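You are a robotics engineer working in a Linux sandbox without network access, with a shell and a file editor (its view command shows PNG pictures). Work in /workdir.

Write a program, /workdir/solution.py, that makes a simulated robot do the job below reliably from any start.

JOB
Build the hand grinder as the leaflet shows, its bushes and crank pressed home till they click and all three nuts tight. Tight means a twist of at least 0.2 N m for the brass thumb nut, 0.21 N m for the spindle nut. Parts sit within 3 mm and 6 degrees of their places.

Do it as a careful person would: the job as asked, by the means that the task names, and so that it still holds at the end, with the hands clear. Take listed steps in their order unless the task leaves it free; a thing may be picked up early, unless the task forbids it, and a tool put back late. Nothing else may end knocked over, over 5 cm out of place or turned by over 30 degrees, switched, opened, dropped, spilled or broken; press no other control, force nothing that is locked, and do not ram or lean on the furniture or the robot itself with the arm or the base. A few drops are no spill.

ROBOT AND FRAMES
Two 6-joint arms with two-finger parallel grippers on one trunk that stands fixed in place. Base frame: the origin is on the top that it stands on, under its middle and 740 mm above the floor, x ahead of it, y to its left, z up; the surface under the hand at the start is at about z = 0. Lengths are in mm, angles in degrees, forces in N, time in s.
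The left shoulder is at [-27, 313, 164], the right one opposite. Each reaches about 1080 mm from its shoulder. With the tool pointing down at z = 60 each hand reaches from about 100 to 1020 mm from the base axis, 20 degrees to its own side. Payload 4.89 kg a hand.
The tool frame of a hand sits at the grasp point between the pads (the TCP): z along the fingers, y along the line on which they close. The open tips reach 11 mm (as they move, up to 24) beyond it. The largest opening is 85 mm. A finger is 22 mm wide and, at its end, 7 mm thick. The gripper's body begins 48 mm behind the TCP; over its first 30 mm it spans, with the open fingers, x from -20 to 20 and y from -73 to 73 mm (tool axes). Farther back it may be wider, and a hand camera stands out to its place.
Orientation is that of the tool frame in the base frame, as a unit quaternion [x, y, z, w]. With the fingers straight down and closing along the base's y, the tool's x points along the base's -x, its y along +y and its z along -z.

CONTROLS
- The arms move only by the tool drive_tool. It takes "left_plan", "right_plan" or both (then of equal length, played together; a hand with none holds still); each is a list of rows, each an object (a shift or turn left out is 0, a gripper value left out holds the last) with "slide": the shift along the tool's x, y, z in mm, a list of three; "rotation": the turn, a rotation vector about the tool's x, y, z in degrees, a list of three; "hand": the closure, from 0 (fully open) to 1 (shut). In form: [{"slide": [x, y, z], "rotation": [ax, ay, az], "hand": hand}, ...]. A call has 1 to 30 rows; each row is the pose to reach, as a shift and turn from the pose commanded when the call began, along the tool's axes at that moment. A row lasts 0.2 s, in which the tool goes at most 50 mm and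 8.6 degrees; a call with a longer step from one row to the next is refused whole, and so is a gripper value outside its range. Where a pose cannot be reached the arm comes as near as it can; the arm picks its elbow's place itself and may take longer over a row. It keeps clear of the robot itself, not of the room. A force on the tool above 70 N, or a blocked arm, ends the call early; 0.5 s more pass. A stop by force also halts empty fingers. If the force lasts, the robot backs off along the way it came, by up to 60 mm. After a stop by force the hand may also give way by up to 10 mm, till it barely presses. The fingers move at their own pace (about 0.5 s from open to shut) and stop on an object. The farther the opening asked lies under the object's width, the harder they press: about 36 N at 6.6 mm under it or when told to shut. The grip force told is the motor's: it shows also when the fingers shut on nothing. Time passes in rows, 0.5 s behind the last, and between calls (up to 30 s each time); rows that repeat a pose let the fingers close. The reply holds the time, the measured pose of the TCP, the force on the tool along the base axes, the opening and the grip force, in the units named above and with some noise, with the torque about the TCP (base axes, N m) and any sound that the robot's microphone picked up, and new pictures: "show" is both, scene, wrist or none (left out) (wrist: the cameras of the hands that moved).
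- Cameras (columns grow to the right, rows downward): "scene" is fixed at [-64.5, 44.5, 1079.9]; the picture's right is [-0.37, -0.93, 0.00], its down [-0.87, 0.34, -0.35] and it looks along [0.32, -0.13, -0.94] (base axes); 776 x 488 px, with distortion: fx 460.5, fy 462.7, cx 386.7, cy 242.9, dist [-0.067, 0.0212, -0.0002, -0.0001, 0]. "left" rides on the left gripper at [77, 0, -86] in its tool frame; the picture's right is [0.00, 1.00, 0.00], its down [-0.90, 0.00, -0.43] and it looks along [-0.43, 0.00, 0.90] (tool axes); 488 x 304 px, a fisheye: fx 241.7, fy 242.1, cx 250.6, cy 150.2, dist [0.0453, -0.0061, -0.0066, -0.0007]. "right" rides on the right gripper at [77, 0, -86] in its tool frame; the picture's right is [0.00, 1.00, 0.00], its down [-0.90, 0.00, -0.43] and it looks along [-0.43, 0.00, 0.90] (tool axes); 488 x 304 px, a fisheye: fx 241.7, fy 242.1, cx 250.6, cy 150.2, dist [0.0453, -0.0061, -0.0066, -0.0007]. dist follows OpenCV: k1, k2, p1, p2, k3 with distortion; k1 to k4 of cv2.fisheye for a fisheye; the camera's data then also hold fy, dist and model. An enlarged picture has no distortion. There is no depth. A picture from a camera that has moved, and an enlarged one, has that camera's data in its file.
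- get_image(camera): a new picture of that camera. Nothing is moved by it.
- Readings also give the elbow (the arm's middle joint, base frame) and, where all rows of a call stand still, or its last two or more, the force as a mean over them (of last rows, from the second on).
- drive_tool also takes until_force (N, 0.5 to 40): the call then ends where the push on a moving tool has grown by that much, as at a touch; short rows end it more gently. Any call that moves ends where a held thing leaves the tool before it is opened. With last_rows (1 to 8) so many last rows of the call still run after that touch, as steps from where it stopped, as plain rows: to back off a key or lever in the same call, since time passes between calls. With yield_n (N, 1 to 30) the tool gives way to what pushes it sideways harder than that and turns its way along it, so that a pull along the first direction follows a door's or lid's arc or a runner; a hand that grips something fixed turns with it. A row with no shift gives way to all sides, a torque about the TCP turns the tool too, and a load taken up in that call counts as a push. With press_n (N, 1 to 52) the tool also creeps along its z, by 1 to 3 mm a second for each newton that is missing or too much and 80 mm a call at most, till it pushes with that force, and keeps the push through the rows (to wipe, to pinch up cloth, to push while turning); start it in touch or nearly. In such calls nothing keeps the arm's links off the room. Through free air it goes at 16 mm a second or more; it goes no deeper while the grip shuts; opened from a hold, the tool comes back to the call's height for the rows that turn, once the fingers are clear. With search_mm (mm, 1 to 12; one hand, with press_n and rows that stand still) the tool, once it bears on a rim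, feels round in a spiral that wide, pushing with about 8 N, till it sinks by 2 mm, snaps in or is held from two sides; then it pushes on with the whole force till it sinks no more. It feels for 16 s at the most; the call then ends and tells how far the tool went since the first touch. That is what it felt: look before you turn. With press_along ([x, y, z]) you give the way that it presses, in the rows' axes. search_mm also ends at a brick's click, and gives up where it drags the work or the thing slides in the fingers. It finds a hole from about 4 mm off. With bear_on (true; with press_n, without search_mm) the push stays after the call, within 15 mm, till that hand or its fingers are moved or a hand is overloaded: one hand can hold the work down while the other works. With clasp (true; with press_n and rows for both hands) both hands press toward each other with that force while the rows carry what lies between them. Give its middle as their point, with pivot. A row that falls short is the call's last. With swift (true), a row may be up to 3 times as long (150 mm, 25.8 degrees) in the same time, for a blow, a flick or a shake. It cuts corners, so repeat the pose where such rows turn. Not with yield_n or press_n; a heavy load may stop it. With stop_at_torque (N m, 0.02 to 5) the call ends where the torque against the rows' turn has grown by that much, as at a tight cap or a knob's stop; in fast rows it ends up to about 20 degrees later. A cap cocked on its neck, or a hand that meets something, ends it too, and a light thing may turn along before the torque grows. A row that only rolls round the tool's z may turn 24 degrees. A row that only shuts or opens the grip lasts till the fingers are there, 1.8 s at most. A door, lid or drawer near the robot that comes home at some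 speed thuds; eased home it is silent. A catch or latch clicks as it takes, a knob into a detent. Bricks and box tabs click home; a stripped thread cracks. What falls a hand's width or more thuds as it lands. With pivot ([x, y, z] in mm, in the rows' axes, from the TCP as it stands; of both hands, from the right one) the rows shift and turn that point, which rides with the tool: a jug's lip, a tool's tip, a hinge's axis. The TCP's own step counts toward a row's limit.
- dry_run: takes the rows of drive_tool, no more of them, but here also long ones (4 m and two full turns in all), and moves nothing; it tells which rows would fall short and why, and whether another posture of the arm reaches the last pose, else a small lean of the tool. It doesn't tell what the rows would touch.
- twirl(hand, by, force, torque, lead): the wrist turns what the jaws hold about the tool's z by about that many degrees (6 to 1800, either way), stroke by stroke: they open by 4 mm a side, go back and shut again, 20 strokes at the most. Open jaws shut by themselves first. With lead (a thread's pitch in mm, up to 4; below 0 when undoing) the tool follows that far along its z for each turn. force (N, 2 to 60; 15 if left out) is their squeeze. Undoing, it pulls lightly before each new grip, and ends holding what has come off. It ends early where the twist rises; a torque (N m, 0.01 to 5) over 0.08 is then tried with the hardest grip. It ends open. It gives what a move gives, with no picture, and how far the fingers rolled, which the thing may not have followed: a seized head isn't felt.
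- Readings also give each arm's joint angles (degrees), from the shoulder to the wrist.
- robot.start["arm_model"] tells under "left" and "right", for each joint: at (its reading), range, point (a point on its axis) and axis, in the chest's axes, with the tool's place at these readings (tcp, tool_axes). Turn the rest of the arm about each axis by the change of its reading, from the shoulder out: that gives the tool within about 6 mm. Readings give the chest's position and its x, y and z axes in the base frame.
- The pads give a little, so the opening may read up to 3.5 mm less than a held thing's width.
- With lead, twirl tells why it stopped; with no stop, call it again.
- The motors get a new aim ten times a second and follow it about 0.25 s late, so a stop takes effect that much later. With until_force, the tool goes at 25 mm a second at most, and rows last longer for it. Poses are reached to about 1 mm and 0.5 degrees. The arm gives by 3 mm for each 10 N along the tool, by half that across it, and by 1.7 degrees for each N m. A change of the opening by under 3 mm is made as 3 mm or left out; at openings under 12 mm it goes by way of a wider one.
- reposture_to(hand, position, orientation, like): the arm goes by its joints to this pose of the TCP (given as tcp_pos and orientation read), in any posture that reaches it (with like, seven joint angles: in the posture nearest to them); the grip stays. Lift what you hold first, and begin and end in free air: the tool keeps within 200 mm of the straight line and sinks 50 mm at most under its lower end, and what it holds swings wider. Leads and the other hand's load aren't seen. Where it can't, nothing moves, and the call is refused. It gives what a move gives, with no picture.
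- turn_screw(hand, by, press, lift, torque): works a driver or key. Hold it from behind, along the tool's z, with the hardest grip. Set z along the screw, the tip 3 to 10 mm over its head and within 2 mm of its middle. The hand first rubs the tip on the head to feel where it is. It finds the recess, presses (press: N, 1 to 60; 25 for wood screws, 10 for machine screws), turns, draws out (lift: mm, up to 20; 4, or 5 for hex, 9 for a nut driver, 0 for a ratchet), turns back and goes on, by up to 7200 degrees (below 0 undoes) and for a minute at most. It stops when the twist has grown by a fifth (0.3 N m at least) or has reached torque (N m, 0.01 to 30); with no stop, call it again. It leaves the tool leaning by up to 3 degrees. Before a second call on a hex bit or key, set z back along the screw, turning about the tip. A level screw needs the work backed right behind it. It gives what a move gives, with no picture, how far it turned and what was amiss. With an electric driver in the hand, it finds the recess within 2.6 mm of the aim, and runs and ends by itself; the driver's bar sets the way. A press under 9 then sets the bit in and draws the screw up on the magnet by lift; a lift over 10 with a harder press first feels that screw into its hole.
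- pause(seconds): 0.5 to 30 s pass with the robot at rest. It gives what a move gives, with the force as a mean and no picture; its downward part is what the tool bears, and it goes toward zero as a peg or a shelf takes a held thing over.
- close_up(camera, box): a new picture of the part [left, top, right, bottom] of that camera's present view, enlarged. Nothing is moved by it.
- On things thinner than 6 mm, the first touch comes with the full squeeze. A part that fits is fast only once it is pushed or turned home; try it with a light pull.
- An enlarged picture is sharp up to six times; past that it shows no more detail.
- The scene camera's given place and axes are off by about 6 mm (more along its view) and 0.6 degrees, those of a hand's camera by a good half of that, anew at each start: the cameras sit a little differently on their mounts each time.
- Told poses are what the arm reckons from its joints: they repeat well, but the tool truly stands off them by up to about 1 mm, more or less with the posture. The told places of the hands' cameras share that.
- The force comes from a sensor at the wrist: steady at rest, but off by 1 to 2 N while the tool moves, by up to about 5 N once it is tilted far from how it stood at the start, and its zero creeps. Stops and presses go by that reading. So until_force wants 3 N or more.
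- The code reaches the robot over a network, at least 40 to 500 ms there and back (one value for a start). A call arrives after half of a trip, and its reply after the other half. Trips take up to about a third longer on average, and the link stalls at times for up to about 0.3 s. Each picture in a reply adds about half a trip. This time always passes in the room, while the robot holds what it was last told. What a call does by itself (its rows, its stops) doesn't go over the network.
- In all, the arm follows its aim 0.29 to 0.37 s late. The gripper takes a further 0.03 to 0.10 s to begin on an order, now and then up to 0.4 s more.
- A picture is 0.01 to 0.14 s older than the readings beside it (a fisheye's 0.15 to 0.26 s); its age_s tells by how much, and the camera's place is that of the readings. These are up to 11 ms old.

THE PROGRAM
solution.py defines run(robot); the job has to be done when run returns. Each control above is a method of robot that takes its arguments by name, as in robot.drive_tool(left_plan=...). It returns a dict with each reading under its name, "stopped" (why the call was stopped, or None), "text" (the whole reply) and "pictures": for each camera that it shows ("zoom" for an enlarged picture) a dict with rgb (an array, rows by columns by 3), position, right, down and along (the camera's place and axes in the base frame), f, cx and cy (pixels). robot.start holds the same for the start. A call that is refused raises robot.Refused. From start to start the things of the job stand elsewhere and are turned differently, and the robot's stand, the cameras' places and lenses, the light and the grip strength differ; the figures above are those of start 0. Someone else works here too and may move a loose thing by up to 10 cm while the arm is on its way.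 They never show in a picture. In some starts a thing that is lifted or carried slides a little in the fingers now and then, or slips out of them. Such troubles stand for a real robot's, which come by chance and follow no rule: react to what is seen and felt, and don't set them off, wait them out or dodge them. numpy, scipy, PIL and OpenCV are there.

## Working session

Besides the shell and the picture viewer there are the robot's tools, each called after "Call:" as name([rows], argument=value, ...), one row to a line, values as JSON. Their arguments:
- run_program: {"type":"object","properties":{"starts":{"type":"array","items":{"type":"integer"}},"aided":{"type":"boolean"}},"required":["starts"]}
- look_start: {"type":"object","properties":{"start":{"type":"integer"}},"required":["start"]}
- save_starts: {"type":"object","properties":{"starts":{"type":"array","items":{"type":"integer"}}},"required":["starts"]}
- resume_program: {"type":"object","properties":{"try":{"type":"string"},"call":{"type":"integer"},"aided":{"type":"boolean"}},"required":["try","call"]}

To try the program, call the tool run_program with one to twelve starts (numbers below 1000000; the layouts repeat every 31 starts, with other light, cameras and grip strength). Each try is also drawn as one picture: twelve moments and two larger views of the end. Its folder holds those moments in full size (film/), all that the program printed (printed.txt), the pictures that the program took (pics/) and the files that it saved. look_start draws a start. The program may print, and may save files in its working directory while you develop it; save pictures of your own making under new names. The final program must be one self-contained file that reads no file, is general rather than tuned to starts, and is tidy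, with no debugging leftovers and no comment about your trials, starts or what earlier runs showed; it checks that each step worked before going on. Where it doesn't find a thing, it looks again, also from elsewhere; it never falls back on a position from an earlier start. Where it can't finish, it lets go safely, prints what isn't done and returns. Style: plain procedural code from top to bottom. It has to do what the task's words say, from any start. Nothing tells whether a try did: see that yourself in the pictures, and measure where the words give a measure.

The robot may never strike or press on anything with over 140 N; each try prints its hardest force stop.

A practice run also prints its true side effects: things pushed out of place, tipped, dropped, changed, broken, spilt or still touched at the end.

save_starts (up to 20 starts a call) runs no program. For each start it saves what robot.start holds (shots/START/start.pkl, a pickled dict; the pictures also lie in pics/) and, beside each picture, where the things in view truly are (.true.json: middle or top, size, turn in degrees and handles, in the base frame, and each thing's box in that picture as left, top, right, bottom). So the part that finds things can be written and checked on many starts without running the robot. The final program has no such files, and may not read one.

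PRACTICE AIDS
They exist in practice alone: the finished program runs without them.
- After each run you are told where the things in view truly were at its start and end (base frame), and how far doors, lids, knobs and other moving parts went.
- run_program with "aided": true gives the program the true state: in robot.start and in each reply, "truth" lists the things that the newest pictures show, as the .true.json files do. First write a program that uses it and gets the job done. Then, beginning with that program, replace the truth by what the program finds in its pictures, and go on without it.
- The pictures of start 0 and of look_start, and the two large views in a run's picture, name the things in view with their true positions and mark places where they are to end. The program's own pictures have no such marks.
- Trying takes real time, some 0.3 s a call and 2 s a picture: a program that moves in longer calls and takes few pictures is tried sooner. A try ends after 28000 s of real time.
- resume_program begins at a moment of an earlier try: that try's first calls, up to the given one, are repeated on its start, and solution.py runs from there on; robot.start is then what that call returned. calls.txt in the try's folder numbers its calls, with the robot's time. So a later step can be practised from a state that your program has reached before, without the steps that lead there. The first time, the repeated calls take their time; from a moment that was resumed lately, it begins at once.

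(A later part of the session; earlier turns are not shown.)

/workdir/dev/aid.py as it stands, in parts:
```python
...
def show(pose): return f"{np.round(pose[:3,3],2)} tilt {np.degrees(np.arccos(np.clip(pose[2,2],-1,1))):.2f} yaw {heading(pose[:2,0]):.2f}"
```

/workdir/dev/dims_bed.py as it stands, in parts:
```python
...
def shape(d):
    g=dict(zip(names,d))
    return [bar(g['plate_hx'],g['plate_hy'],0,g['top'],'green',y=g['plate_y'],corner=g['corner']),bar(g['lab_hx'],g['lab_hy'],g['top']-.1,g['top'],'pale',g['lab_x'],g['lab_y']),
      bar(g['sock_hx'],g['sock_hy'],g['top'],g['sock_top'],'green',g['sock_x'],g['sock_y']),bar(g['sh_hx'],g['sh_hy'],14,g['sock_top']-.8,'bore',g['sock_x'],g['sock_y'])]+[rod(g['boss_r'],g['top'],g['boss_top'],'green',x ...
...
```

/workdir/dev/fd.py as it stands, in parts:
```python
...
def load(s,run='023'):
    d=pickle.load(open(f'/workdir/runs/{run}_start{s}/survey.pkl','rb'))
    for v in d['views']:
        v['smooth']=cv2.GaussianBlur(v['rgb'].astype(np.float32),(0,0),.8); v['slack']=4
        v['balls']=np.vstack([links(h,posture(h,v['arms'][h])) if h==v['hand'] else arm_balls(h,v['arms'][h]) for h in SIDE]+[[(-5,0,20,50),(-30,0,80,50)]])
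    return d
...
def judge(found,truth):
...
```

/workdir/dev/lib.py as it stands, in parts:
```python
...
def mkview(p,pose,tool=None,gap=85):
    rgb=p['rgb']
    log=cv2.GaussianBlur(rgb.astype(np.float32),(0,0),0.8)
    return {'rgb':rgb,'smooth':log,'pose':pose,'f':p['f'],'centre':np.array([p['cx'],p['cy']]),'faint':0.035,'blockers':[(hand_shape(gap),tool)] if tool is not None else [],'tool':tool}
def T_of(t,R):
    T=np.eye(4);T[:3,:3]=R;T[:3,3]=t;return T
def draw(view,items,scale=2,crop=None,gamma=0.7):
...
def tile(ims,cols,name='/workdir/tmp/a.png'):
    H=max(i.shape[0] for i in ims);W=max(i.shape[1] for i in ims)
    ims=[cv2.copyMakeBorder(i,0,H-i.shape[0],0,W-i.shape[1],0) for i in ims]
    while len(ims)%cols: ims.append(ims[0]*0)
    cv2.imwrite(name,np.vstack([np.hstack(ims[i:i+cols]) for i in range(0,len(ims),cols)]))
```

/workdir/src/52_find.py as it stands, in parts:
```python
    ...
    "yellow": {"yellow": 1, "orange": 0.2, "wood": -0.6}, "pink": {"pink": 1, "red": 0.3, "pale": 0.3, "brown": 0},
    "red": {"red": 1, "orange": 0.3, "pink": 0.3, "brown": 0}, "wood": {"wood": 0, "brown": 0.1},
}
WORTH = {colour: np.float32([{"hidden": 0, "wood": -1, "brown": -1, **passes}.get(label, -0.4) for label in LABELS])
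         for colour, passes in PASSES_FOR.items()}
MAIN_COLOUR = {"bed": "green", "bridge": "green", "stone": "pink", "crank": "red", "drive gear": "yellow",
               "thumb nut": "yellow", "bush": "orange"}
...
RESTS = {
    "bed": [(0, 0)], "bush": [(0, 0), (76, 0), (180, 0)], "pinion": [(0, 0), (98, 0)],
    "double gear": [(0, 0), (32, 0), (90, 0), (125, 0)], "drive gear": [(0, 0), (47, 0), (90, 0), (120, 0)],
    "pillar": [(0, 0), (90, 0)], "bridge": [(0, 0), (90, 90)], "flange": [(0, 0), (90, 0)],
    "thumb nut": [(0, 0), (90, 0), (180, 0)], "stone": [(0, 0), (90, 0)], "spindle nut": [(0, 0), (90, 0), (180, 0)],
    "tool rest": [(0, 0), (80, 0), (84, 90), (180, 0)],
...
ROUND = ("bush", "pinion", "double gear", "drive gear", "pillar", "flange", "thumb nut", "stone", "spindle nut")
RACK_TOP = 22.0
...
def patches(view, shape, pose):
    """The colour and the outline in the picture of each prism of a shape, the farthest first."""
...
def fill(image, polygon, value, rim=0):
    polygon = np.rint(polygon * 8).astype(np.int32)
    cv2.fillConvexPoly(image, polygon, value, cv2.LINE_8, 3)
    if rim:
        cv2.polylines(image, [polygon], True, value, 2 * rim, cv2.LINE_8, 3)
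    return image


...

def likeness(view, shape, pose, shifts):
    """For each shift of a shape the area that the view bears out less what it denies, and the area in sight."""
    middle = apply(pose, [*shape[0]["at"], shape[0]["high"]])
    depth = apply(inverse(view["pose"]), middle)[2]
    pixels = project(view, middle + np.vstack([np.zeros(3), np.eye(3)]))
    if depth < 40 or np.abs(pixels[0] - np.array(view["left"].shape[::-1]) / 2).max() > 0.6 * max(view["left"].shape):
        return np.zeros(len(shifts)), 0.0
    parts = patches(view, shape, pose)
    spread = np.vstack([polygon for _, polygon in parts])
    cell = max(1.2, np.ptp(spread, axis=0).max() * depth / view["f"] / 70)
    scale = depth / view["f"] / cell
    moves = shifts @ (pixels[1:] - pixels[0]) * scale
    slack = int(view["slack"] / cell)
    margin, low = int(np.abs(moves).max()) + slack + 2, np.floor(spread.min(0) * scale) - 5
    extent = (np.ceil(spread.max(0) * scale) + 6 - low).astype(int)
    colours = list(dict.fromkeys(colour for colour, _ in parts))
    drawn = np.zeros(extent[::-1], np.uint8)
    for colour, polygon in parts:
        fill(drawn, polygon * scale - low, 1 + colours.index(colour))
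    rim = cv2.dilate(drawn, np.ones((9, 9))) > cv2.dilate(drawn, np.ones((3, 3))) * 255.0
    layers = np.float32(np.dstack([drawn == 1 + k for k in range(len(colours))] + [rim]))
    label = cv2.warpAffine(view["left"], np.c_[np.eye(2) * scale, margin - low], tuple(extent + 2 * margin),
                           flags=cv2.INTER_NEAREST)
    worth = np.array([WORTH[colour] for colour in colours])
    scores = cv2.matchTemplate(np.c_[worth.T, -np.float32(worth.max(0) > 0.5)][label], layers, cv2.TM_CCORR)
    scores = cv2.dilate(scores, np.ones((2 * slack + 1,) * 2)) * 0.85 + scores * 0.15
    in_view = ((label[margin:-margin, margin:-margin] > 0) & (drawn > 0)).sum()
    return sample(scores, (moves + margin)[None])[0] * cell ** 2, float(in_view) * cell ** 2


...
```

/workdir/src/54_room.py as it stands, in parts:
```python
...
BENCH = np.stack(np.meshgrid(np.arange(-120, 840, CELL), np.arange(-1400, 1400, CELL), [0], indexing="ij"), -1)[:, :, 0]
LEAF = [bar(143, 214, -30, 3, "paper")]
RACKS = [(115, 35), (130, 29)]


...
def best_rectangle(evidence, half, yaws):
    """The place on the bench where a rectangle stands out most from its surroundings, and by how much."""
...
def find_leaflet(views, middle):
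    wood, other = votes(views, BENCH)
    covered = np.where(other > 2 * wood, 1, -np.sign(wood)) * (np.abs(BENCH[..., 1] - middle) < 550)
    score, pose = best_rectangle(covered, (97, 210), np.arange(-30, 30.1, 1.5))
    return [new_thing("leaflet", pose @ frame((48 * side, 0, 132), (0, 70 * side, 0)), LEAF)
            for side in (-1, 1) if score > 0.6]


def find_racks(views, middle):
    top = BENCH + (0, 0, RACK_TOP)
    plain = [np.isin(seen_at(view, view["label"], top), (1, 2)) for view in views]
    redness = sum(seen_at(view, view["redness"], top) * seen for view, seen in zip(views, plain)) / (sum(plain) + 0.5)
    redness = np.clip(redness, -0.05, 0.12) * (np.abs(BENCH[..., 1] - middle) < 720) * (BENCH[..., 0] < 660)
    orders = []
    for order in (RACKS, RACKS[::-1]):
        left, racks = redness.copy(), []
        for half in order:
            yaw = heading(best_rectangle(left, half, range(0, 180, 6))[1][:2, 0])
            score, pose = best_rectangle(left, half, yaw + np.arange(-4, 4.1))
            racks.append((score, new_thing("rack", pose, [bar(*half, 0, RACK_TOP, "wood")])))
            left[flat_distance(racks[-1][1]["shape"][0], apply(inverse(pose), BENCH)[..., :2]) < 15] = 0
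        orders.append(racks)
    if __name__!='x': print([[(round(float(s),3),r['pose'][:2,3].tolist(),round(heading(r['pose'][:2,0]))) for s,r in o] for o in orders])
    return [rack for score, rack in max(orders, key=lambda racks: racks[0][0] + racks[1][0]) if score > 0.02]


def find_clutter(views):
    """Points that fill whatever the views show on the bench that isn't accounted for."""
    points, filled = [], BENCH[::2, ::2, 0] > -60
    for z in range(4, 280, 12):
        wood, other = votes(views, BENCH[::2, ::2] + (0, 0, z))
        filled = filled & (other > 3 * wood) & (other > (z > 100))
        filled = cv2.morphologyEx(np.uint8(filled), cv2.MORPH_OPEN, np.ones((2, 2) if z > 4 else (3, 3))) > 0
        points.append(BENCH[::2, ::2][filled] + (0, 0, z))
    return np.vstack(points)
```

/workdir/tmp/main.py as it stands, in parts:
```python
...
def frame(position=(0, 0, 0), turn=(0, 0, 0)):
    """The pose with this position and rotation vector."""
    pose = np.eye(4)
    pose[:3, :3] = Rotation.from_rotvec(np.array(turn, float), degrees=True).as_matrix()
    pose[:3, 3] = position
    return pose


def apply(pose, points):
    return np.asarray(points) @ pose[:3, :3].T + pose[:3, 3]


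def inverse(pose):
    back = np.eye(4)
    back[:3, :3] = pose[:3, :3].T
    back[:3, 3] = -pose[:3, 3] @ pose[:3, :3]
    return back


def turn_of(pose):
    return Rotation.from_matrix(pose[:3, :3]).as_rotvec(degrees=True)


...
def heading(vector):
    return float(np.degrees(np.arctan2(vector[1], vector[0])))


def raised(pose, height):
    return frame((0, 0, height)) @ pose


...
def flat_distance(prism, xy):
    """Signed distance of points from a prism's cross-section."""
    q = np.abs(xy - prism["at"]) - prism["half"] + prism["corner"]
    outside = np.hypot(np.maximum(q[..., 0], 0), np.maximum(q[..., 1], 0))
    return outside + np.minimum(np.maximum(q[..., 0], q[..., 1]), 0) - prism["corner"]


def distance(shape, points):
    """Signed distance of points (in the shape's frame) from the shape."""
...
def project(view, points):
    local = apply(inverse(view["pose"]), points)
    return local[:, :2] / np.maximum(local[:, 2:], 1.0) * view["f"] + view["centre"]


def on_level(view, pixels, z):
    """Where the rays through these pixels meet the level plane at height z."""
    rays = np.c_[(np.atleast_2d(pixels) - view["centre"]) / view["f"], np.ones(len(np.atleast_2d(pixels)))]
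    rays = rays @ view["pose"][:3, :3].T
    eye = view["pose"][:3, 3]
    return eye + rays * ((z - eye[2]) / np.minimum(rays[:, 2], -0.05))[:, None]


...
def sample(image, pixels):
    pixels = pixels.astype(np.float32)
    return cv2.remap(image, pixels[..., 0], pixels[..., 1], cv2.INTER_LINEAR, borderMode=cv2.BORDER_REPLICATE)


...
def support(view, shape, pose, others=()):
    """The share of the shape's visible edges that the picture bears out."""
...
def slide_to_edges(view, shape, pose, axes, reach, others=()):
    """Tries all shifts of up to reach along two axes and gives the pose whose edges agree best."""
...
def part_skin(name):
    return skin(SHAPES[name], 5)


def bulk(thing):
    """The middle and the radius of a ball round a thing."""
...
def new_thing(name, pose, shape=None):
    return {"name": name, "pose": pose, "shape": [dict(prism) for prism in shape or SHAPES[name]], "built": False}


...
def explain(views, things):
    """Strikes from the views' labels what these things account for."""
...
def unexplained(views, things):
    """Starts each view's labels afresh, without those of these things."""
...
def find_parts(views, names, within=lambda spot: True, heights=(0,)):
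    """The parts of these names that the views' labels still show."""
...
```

View /workdir/tmp/a.png

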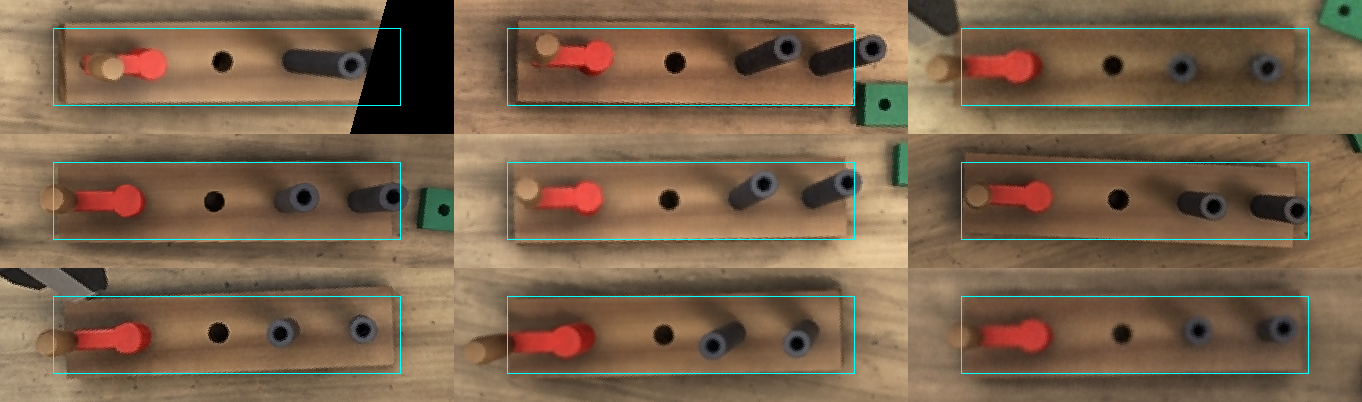

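```bash
cd /workdir; python3 - <<'E'
s=open('src/54_room.py').read()
s=s.replace('RACKS = [(115, 35), (130, 29)]\n','RACK = [bar(124, 35, 0, RACK_TOP, "wood")]\n')
a=s.index('    orders = []\n'); b=s.index('def find_clutter')
s=s[:a]+'''    racks = []
    for _ in range(2):
        yaw = heading(best_rectangle(redness, (120, 33), range(0, 180, 6))[1][:2, 0])
        score, pose = best_rectangle(redness, (120, 33), yaw + np.arange(-4, 4.1))
        racks += [new_thing("rack", pose, RACK)] * bool(score > 0.025)
        redness[flat_distance(RACK[0], apply(inverse(pose), BENCH)[..., :2]) < 15] = 0
    return racks


'''+s[b:]
open('src/54_room.py','w').write(s)
E
cat > tmp/t1.py <<'E'
import sys; sys.path.insert(0,'/workdir/dev')
from fd import *
for s in map(int,sys.argv[1:]):
    d=load(s); V=d['views']; t0=time.time(); unexplained(V,[]); t1=time.time()
    by=[t for t in d['truth'] if t['name']=='grinder bed'][0]['centre'][1]
    L=find_leaflet(V,by); explain(V,L)
    F=find_parts(V,list(SHAPES),lambda p:-60<p[0]<690 and abs(p[1]-by)<680)
    print(s,round(t1-t0,1),round(time.time()-t1,1)); judge(F,d['truth'])
    pickle.dump(F+L,open(f'tmp/F{s}.pkl','wb'))
E
python3 -m cProfile -s tottime tmp/t1.py 0 | head -24
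```

```text
0 0.6 62.3
bed 0.70/4; bridge 0.46/3; stone 0.73/5; [EXTRA crank [353, -401, 13] t141 0.45]; drive  0.68/5; thumb  0.90/2; thumb  0.90/3; bush 0.87/4; bush 0.83/5; bush 0.86/3; [EXTRA bush [361, -429, 10] t76 0.66]; [EXTRA double gear [605, 471, 31] t32 0.78]; [EXTRA double gear [560, -231, 31] t32 0.89]; [EXTRA double gear [569, 156, 31] t32 0.73]; double 0.84/3; [EXTRA double gear [603, -514, 31] t32 0.46]; [EXTRA double gear [605, 419, 31] t32 0.54]; tool r 0.44/5; pillar 0.47/5; pinion 0.59/4; pillar 0.45/4; flange 0.75/4; flange 0.73/3; spindl 0.66/3; [EXTRA double gear [522, -229, 31] t32 0.89]; [EXTRA spindle nut [491, 306, 15] t90 0.46]; [EXTRA double gear [672, 32, 34] t0 0.97]; [EXTRA double gear [243, -85, 31] t32 0.61]; [EXTRA pinion [541, 168, 11] t98 0.87]; [EXTRA flange [600, -235, 4] t0 0.91]; [EXTRA double gear [581, -183, 31] t32 1.03]; [EXTRA flange [613, 168, 17] t90 0.99]; [EXTRA pinion [574, 96, 11] t98 0.91]; [EXTRA flange [110, -44, 17] t90 0.54]
   missing []
         11855894 function calls (11833127 primitive calls) in 63.924 seconds

   Ordered by: internal time

   ncalls  tottime  percall  cumtime  percall filename:lineno(function)
    37362   38.777    0.001   38.777    0.001 {matchTemplate}
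    51611    6.598    0.000   57.191    0.001 main.py:925(likeness)
    38065    1.740    0.000    3.584    0.000 main.py:840(patches)
   482574    1.200    0.000    1.200    0.000 {method 'reduce' of 'numpy.ufunc' objects}
    99969    1.084    0.000    1.503    0.000 _index_tricks_impl.py:344(__getitem__)
   280561    1.044    0.000    1.115    0.000 main.py:27(apply)
    37362    0.794    0.000    0.794    0.000 {warpAffine}
   182507    0.728    0.000    1.138    0.000 main.py:31(inverse)
   112086    0.691    0.000    0.691    0.000 {dilate}
    48386    0.612    0.000    0.795    0.000 main.py:19(frame)
     1648    0.570    0.000    0.708    0.000 main.py:955(shift_grid)
       36    0.570    0.016    0.712    0.020 main.py:903(explain)
   319933    0.554    0.000    0.762    0.000 _twodim_base_impl.py:176(eye)
    23244    0.376    0.000    0.900    0.000 main.py:305(on_level)
       41    0.376    0.009    0.376    0.009 {filter2D}
       40    0.374    0.009    0.772    0.019 main.py:982(blobs)
```

```bash
cd /workdir; python3 - <<'E'
s=open('src/52_find.py').read()
a=s.index('def likeness'); 
s=s[:a]+'''def likeness(view, shape, pose, shifts, cell):
    """For each shift of a shape, the area that the view bears out less what it denies; and the shape's area there."""
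    middle = apply(pose, [*shape[0]["at"], shape[0]["high"]])
    depth = apply(inverse(view["pose"]), middle)[2]
    pixels = project(view, middle + np.vstack([np.zeros(3), np.eye(3)]))
    if depth < 40 or np.abs(pixels[0] - np.array(view["left"].shape[::-1]) / 2).max() > 0.6 * max(view["left"].shape):
        return np.zeros(len(shifts)), 1.0
    parts = patches(view, shape, pose)
    spread = np.vstack([polygon for _, polygon in parts])
    cell *= max(1, np.ptp(spread, axis=0).max() * depth / view["f"] / 110)
    scale = depth / view["f"] / cell
    moves = shifts @ (pixels[1:] - pixels[0]) * scale
    slack = round(view["slack"] / cell)
    margin, low = int(np.abs(moves).max()) + slack + 2, np.floor(spread.min(0) * scale) - 4
    extent = (np.ceil(spread.max(0) * scale) + 5 - low).astype(int)
    colours = list(dict.fromkeys(colour for colour, _ in parts))
    drawn = np.zeros(extent[::-1], np.uint8)
    for colour, polygon in parts:
        middle = polygon.mean(0)
        inward = 0.5 / np.maximum(np.hypot(*(polygon - middle).T)[:, None], 1e-6)
        fill(drawn, polygon * scale - (polygon - middle) * inward - low, 1 + colours.index(colour))
    rim = (cv2.dilate(drawn, np.ones((7, 7))) > 0) & (cv2.dilate(drawn, np.ones((3, 3))) == 0)
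    label = cv2.warpAffine(view["left"], np.c_[np.eye(2) * scale, margin - low], tuple(extent + 2 * margin),
                           flags=cv2.INTER_NEAREST)
    worth = [WORTH[colour] for colour in colours]
    layers = zip(worth + [-np.float32(np.max(worth, axis=0) > 0.6)], [drawn == 1 + k for k in range(len(worth))] + [rim])
    scores = sum(cv2.matchTemplate(values[label], np.float32(mask), cv2.TM_CCORR) for values, mask in layers)
    scores = 0.85 * cv2.dilate(scores, np.ones((2 * slack + 1,) * 2)) + 0.15 * scores
    return sample(scores, (moves + margin)[None])[0] * cell ** 2, np.count_nonzero(drawn) * cell ** 2


@lru_cache(maxsize=None)
def shift_grid(reach, heights, step):
    steps = np.arange(-int(reach / step), int(reach / step) + 1) * step
    return np.array([(x, y, z) for z in heights for x in steps for y in steps if np.hypot(x, y) <= reach])


def compare(views, name, pose, reach, heights=(0,), cell=1.2):
    """A guess at a part, shifted to where it agrees best with the views, and how sure the best two views make it."""
    shifts = shift_grid(round(reach), heights, cell)
    scores, areas = zip(*[likeness(view, SHAPES[name], pose, shifts, cell) for view in views])
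    best = sum(scores).argmax()
    shares = sorted(score[best] / area for score, area in zip(scores, areas) if score.any())
    return {"name": name, "pose": frame(shifts[best]) @ pose, "score": sum(scores)[best],
            "sure": np.mean(shares[-2:] or 0) + min(shares + [0]) / 2}


def turned_to_fit(views, guess, axes, angles, heights=(0,)):
    """Turns a guess about its middle for as long as it gets better."""
    guess = compare(views, guess["name"], guess["pose"], 4, heights)
    for angle in angles:
        middle = apply(guess["pose"], part_skin(guess["name"]).mean(0))
        for axis in axes:
            turns = [frame(middle, side * angle * np.array(axis)) @ frame(-middle) for side in (-1, 1)]
            guess = max([guess] + [compare(views, guess["name"], turn @ guess["pose"], 4, heights) for turn in turns],
                        key=lambda guess: guess["score"])
    return guess


@lru_cache(maxsize=None)
def resting_poses(name):
    """All the ways a part may rest on a level top with its middle over the origin, and that middle's height."""
    poses = []
    for tilt, spin in RESTS[name]:
        for yaw in range(0, 360, 360 if name in ROUND and tilt % 180 == 0 else 20):
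            pose = frame(turn=(0, 0, yaw)) @ frame(turn=(0, tilt, 0)) @ frame(turn=(0, 0, spin))
            points = apply(pose, part_skin(name))
            pose[:3, 3] = -np.r_[points[:, :2].mean(0), points[:, 2].min()]
            poses += [pose] + [raised(pose, RACK_TOP)] * (name in ("pillar", "crank") and tilt == 0)
    return [(pose, apply(pose, part_skin(name))[:, 2].mean()) for pose in poses]


@lru_cache(maxsize=None)
def blob_areas(name):
    """The least and the greatest area that a part's blob may have."""
    areas = [cv2.contourArea(cv2.convexHull(np.float32(part_skin(name)[:, axes]))) for axes in ([0, 1], [0, 2], [1, 2])]
    return 0.3 * min(areas), 1.7 * max(areas)


def blobs(views, colour):
    """The patches of a colour in the views, as area, view and middle, the largest first."""
    found = []
    for view in views:
        mask = cv2.morphologyEx(np.uint8(WORTH[colour][view["left"]] > 0.6), cv2.MORPH_CLOSE, np.ones((5, 5)))
        _, _, stats, middles = cv2.connectedComponentsWithStats(mask)
        pixel = apply(inverse(view["pose"]), on_level(view, middles, 20))[:, 2] / view["f"]
        found += [(area, view, middle) for area, middle in list(zip(stats[:, 4] * pixel ** 2, middles))[1:] if area > 100]
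    return sorted(found, key=lambda blob: -blob[0])


def recognise(views, area, view, middle, names, heights):
    """The part, and its pose, that best accounts for a blob."""
    guesses = [compare([view], name, frame(on_level(view, middle, height)[0] * (1, 1, 0)) @ pose, area ** 0.5 / 4 + 3, cell=2.4)
               for name in names for pose, height in resting_poses(name)]
    guesses.sort(key=lambda guess: -guess["score"])
    if guesses[0]["sure"] < 0.25:
        return guesses[0]
    upright = [[guess for guess in guesses if guess["name"] == name and guess["pose"][2, 2] > 0.99][:2] for name in names]
    guesses = [compare(views, guess["name"], guess["pose"], 14, heights, 1.8) for guess in sum(upright, guesses[:8])]
    guesses.sort(key=lambda guess: -guess["score"])
    return max((turned_to_fit(views, guess, [UP], (10, 5, 2)) for guess in guesses[:3 if guesses[0]["sure"] > 0.2 else 1]),
               key=lambda guess: guess["score"])


def find_parts(views, names, within, heights=(0,)):
    """The parts of these names that the views' labels still show, at places for which within is true."""
    found = []
    for colour in dict.fromkeys([*MAIN_COLOUR.values(), "grey"]):
        kinds = [name for name in names if MAIN_COLOUR.get(name, "grey") == colour]
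        for area, view, middle in blobs(views, colour) if kinds else ():
            fitting = [name for name in kinds if blob_areas(name)[0] < area < blob_areas(name)[1]]
            around = cv2.getRectSubPix(WORTH[colour][view["left"]], (9 + int(area ** 0.5 / 2),) * 2, tuple(middle))
            if fitting and (around > 0.6).sum() > 12 and within(on_level(view, middle, 20)[0]):
                guess = recognise(views, area, view, middle, fitting, heights)
                thing = {**new_thing(guess["name"], guess["pose"]), "sure": guess["sure"]}
                if guess["sure"] > 0.4 and within(bulk(thing)[0]):
                    found.append(thing)
                    explain(views, [thing])
    return found
'''
s=s.replace('"wood": {"wood": 0, "brown": 0.1},','"wood": {"wood": 0.4, "brown": 0.5, "orange": 0.4},')
open('src/52_find.py','w').write(s)
E
cat > tmp/t1.py <<'E'
import sys; sys.path.insert(0,'/workdir/dev')
from fd import *
cv2.setNumThreads(1)
for s in map(int,sys.argv[1:]):
    d=load(s); V=d['views']; t0=time.time(); unexplained(V,[]); t1=time.time()
    by=[t for t in d['truth'] if t['name']=='grinder bed'][0]['centre'][1]
    L=find_leaflet(V,by); explain(V,L)
    F=find_parts(V,list(SHAPES),lambda p:-60<p[0]<690 and abs(p[1]-by)<680 and min(distance(l['shape'],apply(inverse(l['pose']),[p+(0,0,z) for z in (0,60,120,180,240)])).min() for l in L)>5)
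    print(s,round(t1-t0,1),round(time.time()-t1,1),end=' '); judge(F,d['truth'])
    pickle.dump(F+L,open(f'tmp/F{s}.pkl','wb'))
E
python3 tmp/t1.py 0 1 2 3 4 > tmp/o1.txt & python3 tmp/t1.py 5 6 7 8 9 > tmp/o2.txt; wait; cat tmp/o1.txt tmp/o2.txt
```

```text
0 0.6 24.9 bed 0.90/4; bridge 0.88/1; stone 0.83/5; [EXTRA crank [353, -402, 13] t141 0.70]; drive  0.80/3; thumb  0.96/2; thumb  0.97/3; bush 0.97/5; bush 0.94/4; bush 0.95/3; double 0.92/3; [EXTRA double gear [602, -513, 31] t32 0.52]; tool r 0.52/5; pillar 0.71/4; pinion 0.72/6; [EXTRA double gear [609, 423, 34] t0 0.65]; pillar 0.62/3; flange 0.86/4; flange 0.67/4; spindl 0.81/3; [EXTRA pinion [679, 25, 11] t98 0.61]
   missing []
1 0.6 19.7 bed 0.89/2; bridge 0.87/1; stone 0.84/3; [EXTRA crank [447, -494, 13] t141 0.61]; drive  0.75/2; thumb  0.97/2; thumb  0.97/0; bush 0.90/1; bush 0.97/2; bush 0.95/1; double 0.96/2; [EXTRA double gear [658, 322, 31] t32 0.80]; [EXTRA double gear [653, -617, 31] t32 0.52]; tool r 0.76/2; pinion 0.87/3; pillar 0.64/1; flange 0.88/2; flange 0.91/2; pillar 0.65/2; spindl 0.88/0
   missing []
2 0.5 25.6 bed 0.94/6; bridge 0.91/3; stone 0.69/5; [EXTRA crank [440, -945, 13] t141 0.60]; [EXTRA crank [431, -902, 28] t0 0.40]; drive  0.76/5; thumb  0.95/6; thumb  0.96/4; bush 0.71/6; bush 0.93/7; [EXTRA double gear [653, -1029, 34] t0 0.48]; double 0.86/2 TILT 32 vs 0; [EXTRA double gear [660, -72, 34] t0 0.67]; tool r 0.66/1; pillar 0.73/3; pinion 0.86/6; flange 0.79/2; flange 0.81/8; spindl 0.75/3 TILT 90 vs 0; pillar 0.76/3
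   missing [('bronze bush', [134.0, -142.0, 11.0])]
3 0.5 17.7 bed 0.93/3; bridge 0.89/2; stone 0.90/2; [EXTRA crank [454, -426, 50] t0 0.79]; drive  0.76/2; thumb  0.99/1; thumb  0.96/2; bush 0.95/2; bush 0.93/1; bush 0.88/3 TILT 180 vs 0; double 0.97/2; [EXTRA double gear [661, -526, 24] t125 0.51]; tool r 0.84/2; [EXTRA double gear [660, 420, 31] t32 0.77]; pillar 0.70/2; pinion 0.84/1; flange 0.91/2; flange 0.91/3; pillar 0.69/1; [EXTRA spindle nut [165, -92, 8] t180 0.83]
   missing []
4 0.5 21.4 bed 0.91/1; bridge 0.86/2; stone 0.88/1; [EXTRA crank [266, 596, 28] t0 0.55]; [EXTRA crank [437, -564, 50] t0 0.80]; drive  0.58/2; thumb  0.95/3; thumb  0.84/2; bush 0.94/1; bush 0.90/1; bush 0.95/2; [EXTRA double gear [659, 323, 31] t32 0.79]; double 0.98/1; [EXTRA double gear [649, -619, 31] t32 0.51]; pinion 0.83/2; tool r 0.59/1; flange 0.93/3; flange 0.92/2; pillar 0.61/2; pillar 0.55/3; spindl 0.74/3
   missing []
5 0.6 21.7 bed 0.77/3; bridge 0.85/2; stone 0.77/5; [EXTRA crank [434, -200, 50] t0 0.80]; drive  0.74/1; thumb  0.97/4; thumb  0.97/3; bush 0.96/1; bush 0.95/2; bush 0.96/0; [EXTRA double gear [645, -320, 31] t32 0.60]; [EXTRA double gear [657, 623, 31] t32 0.68]; double 0.97/4; tool r 0.76/3; pinion 0.87/4; pillar 0.65/2; [EXTRA double gear [131, 296, 34] t0 0.42]; flange 0.91/4; flange 0.86/5; pillar 0.67/2; spindl 0.80/4
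   missing []
6 0.6 24.2 bed 0.90/3; bridge 0.88/3; stone 0.87/3; [EXTRA crank [430, -361, 50] t0 0.78]; drive  0.76/3; thumb  0.97/3; thumb  0.95/3; bush 0.97/4; bush 0.97/3; bush 0.97/4; [EXTRA double gear [651, 570, 31] t32 0.86]; double 0.90/6 TILT 0 vs 33; [EXTRA double gear [647, -422, 31] t32 0.62]; tool r 0.75/2; pinion 0.87/5; pillar 0.66/2; flange 0.91/4; flange 0.90/3; [EXTRA double gear [664, 516, 34] t0 0.55]; [EXTRA spindle nut [331, -236, 8] t0 0.88]; pillar 0.68/3
   missing []
7 0.6 25.0 bed 0.92/2; bridge 0.88/2; stone 0.86/2; [EXTRA crank [336, -339, 50] t0 0.80]; thumb  0.96/2; thumb  0.97/2; [EXTRA thumb nut [201, 533, 7] t0 0.71]; bush 0.97/0; bush 0.97/0; [EXTRA double gear [606, 581, 31] t32 0.83]; double 0.97/2; [EXTRA double gear [602, -365, 31] t32 0.58]; [EXTRA double gear [602, 628, 31] t32 0.58]; tool r 0.61/2; pinion 0.82/1; flange 0.90/2; flange 0.92/1; [EXTRA spindle nut [220, 529, 8] t0 0.46]; [EXTRA spindle nut [134, 157, 8] t0 0.86]; pillar 0.54/3; pillar 0.57/2
   missing [('drive gear', [198.0, 534.0, 46.0]), ('bronze bush', [23.0, 243.0, 11.0])]
8 0.5 14.9 bed 0.92/3; bridge 0.87/0; stone 0.84/2; [EXTRA crank [370, -358, 50] t0 0.78]; drive  0.78/1; thumb  0.95/2; thumb  0.87/4; bush 0.97/2; bush 0.97/1; bush 0.97/2; double 0.98/1; [EXTRA double gear [661, -425, 24] t125 0.52]; tool r 0.64/2; [EXTRA double gear [664, 521, 34] t0 0.76]; pinion 0.88/2; pillar 0.65/1; flange 0.92/1; flange 0.91/3; [EXTRA spindle nut [245, -284, 8] t0 0.76]; pillar 0.70/2
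   missing []
9 0.4 16.5 bed 0.93/3; bridge 0.87/2; stone 0.89/2; [EXTRA crank [428, -357, 50] t0 0.79]; drive  0.74/7; thumb  0.96/2; thumb  0.94/4; bush 0.90/2; bush 0.90/4; bush 0.91/5; double 0.93/5; [EXTRA double gear [661, -474, 24] t125 0.54]; [EXTRA double gear [666, 475, 34] t0 0.78]; [EXTRA double gear [659, 519, 31] t32 0.62]; tool r 0.70/3; pinion 0.82/1; pillar 0.67/3; flange 0.92/2; pillar 0.52/3; flange 0.90/1; spindl 0.85/2
   missing []
```

```bash
cd /workdir; ls runs/028_start8/pics | head -30; cat runs/028_start8/pics/$(ls runs/028_start8/pics | grep zoom.json | head -1); sed -n 1,46p runs/028_start8/calls.txt | awk '{printf "%s:%s ",$1,$4}'
```

```text
000_left.json
000_left.png
000_right.json
000_right.png
000_scene.json
000_scene.png
003_zoom.json
003_zoom.png
007_zoom.json
007_zoom.png
010_zoom.json
010_zoom.png
014_zoom.json
014_zoom.png
017_zoom.json
017_zoom.png
021_zoom.json
021_zoom.png
035_zoom.json
035_zoom.png
038_zoom.json
038_zoom.png
042_zoom.json
042_zoom.png
045_zoom.json
045_zoom.png
049_zoom.json
049_zoom.png
052_zoom.json
052_zoom.png
{"position": [255.5, -30.4, 287.7], "right": [-1.0, -0.0064, -0.0062], "down": [-0.0084, 0.9021, 0.4315], "along": [0.0028, 0.4316, -0.9021], "f": 447.7, "cx": 241.5, "cy": 345.3, "age_s": 0.176}1:dry_run 2:drive_tool 3:close_up 4:dry_run 5:drive_tool 6:close_up 7:dry_run 8:drive_tool 9:close_up 10:dry_run 11:drive_tool 12:close_up 13:dry_run 14:drive_tool 15:close_up 16:dry_run 17:drive_tool 18:close_up 19:dry_run 20:dry_run 21:dry_run 22:dry_run 23:dry_run 24:drive_tool 25:drive_tool 26:dry_run 27:dry_run 28:drive_tool 29:drive_tool 30:close_up 31:dry_run 32:drive_tool 33:close_up 34:dry_run 35:drive_tool 36:close_up 37:dry_run 38:drive_tool 39:close_up 40:dry_run 41:drive_tool 42:close_up 43:dry_run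 44:drive_tool 45:close_up 46:dry_run 
```

```bash
cd /workdir; cat >> dev/fd.py <<'E'
import json
def pic_view(path,mount=CAMERA_MOUNT,gap=85):
    j=json.load(open(path+'.json')); rgb=cv2.imread(path+'.png')[:,:,::-1].copy()
    C=T_of(j['position'],np.c_[j['right'],j['down'],j['along']]); tool=C@inverse(CAMERA_MOUNT)
    v=mkview({'rgb':rgb,**j},tool@mount,tool,gap); v['slack']=1; v['balls']=np.zeros((0,4)); return v
E
cat > tmp/t3.py <<'E'
import sys; sys.path.insert(0,'/workdir/dev')
from fd import *
arms,things,_=pickle.load(open('runs/028_start8/cal.pkl','rb'))
for h in arms: print(h,(inverse(CAMERA_MOUNT)@arms[h]['mount'])[:3,3],turn_of(inverse(CAMERA_MOUNT)@arms[h]['mount']))
bed=[t for t in things if t['name']=='bed'][0]; P0=frame((258.94,-6.42,0),(0,0,-13.2)); shape=SHAPES['bed']; ims=[]
for n in (35,38,42,45):
    v=pic_view(f'runs/028_start8/pics/{n:03d}_zoom')
    pose = slide_to_edges(v, shape, P0, np.eye(3)[:2], 14)
    pose = fit([v], shape, pose, np.array([5, 5, 5, 1, 1, 3]), spreads=(5, 4, 3, 3, 2, 1.5, 1, 1))
    print(show(pose),support(v,shape,pose)); ims.append(draw(v,[(shape,pose,())],1))
tile(ims,4)
E
python3 tmp/t3.py
```

```text
left [1.803 0.48  0.176] [-0.016  0.    -0.035]
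right [ 0.254 -1.483  0.186] [-0.034  0.157  0.029]
[258.48  -5.31   5.68] tilt 0.16 yaw -13.26 0.792744737560729
[259.15  -4.75   6.08] tilt 0.13 yaw -13.17 0.7772199906744214
[260.56  -5.75   6.01] tilt 0.11 yaw -13.16 0.7817901874331412
[261.    -7.04   5.66] tilt 0.15 yaw -13.19 0.813833142633919
```

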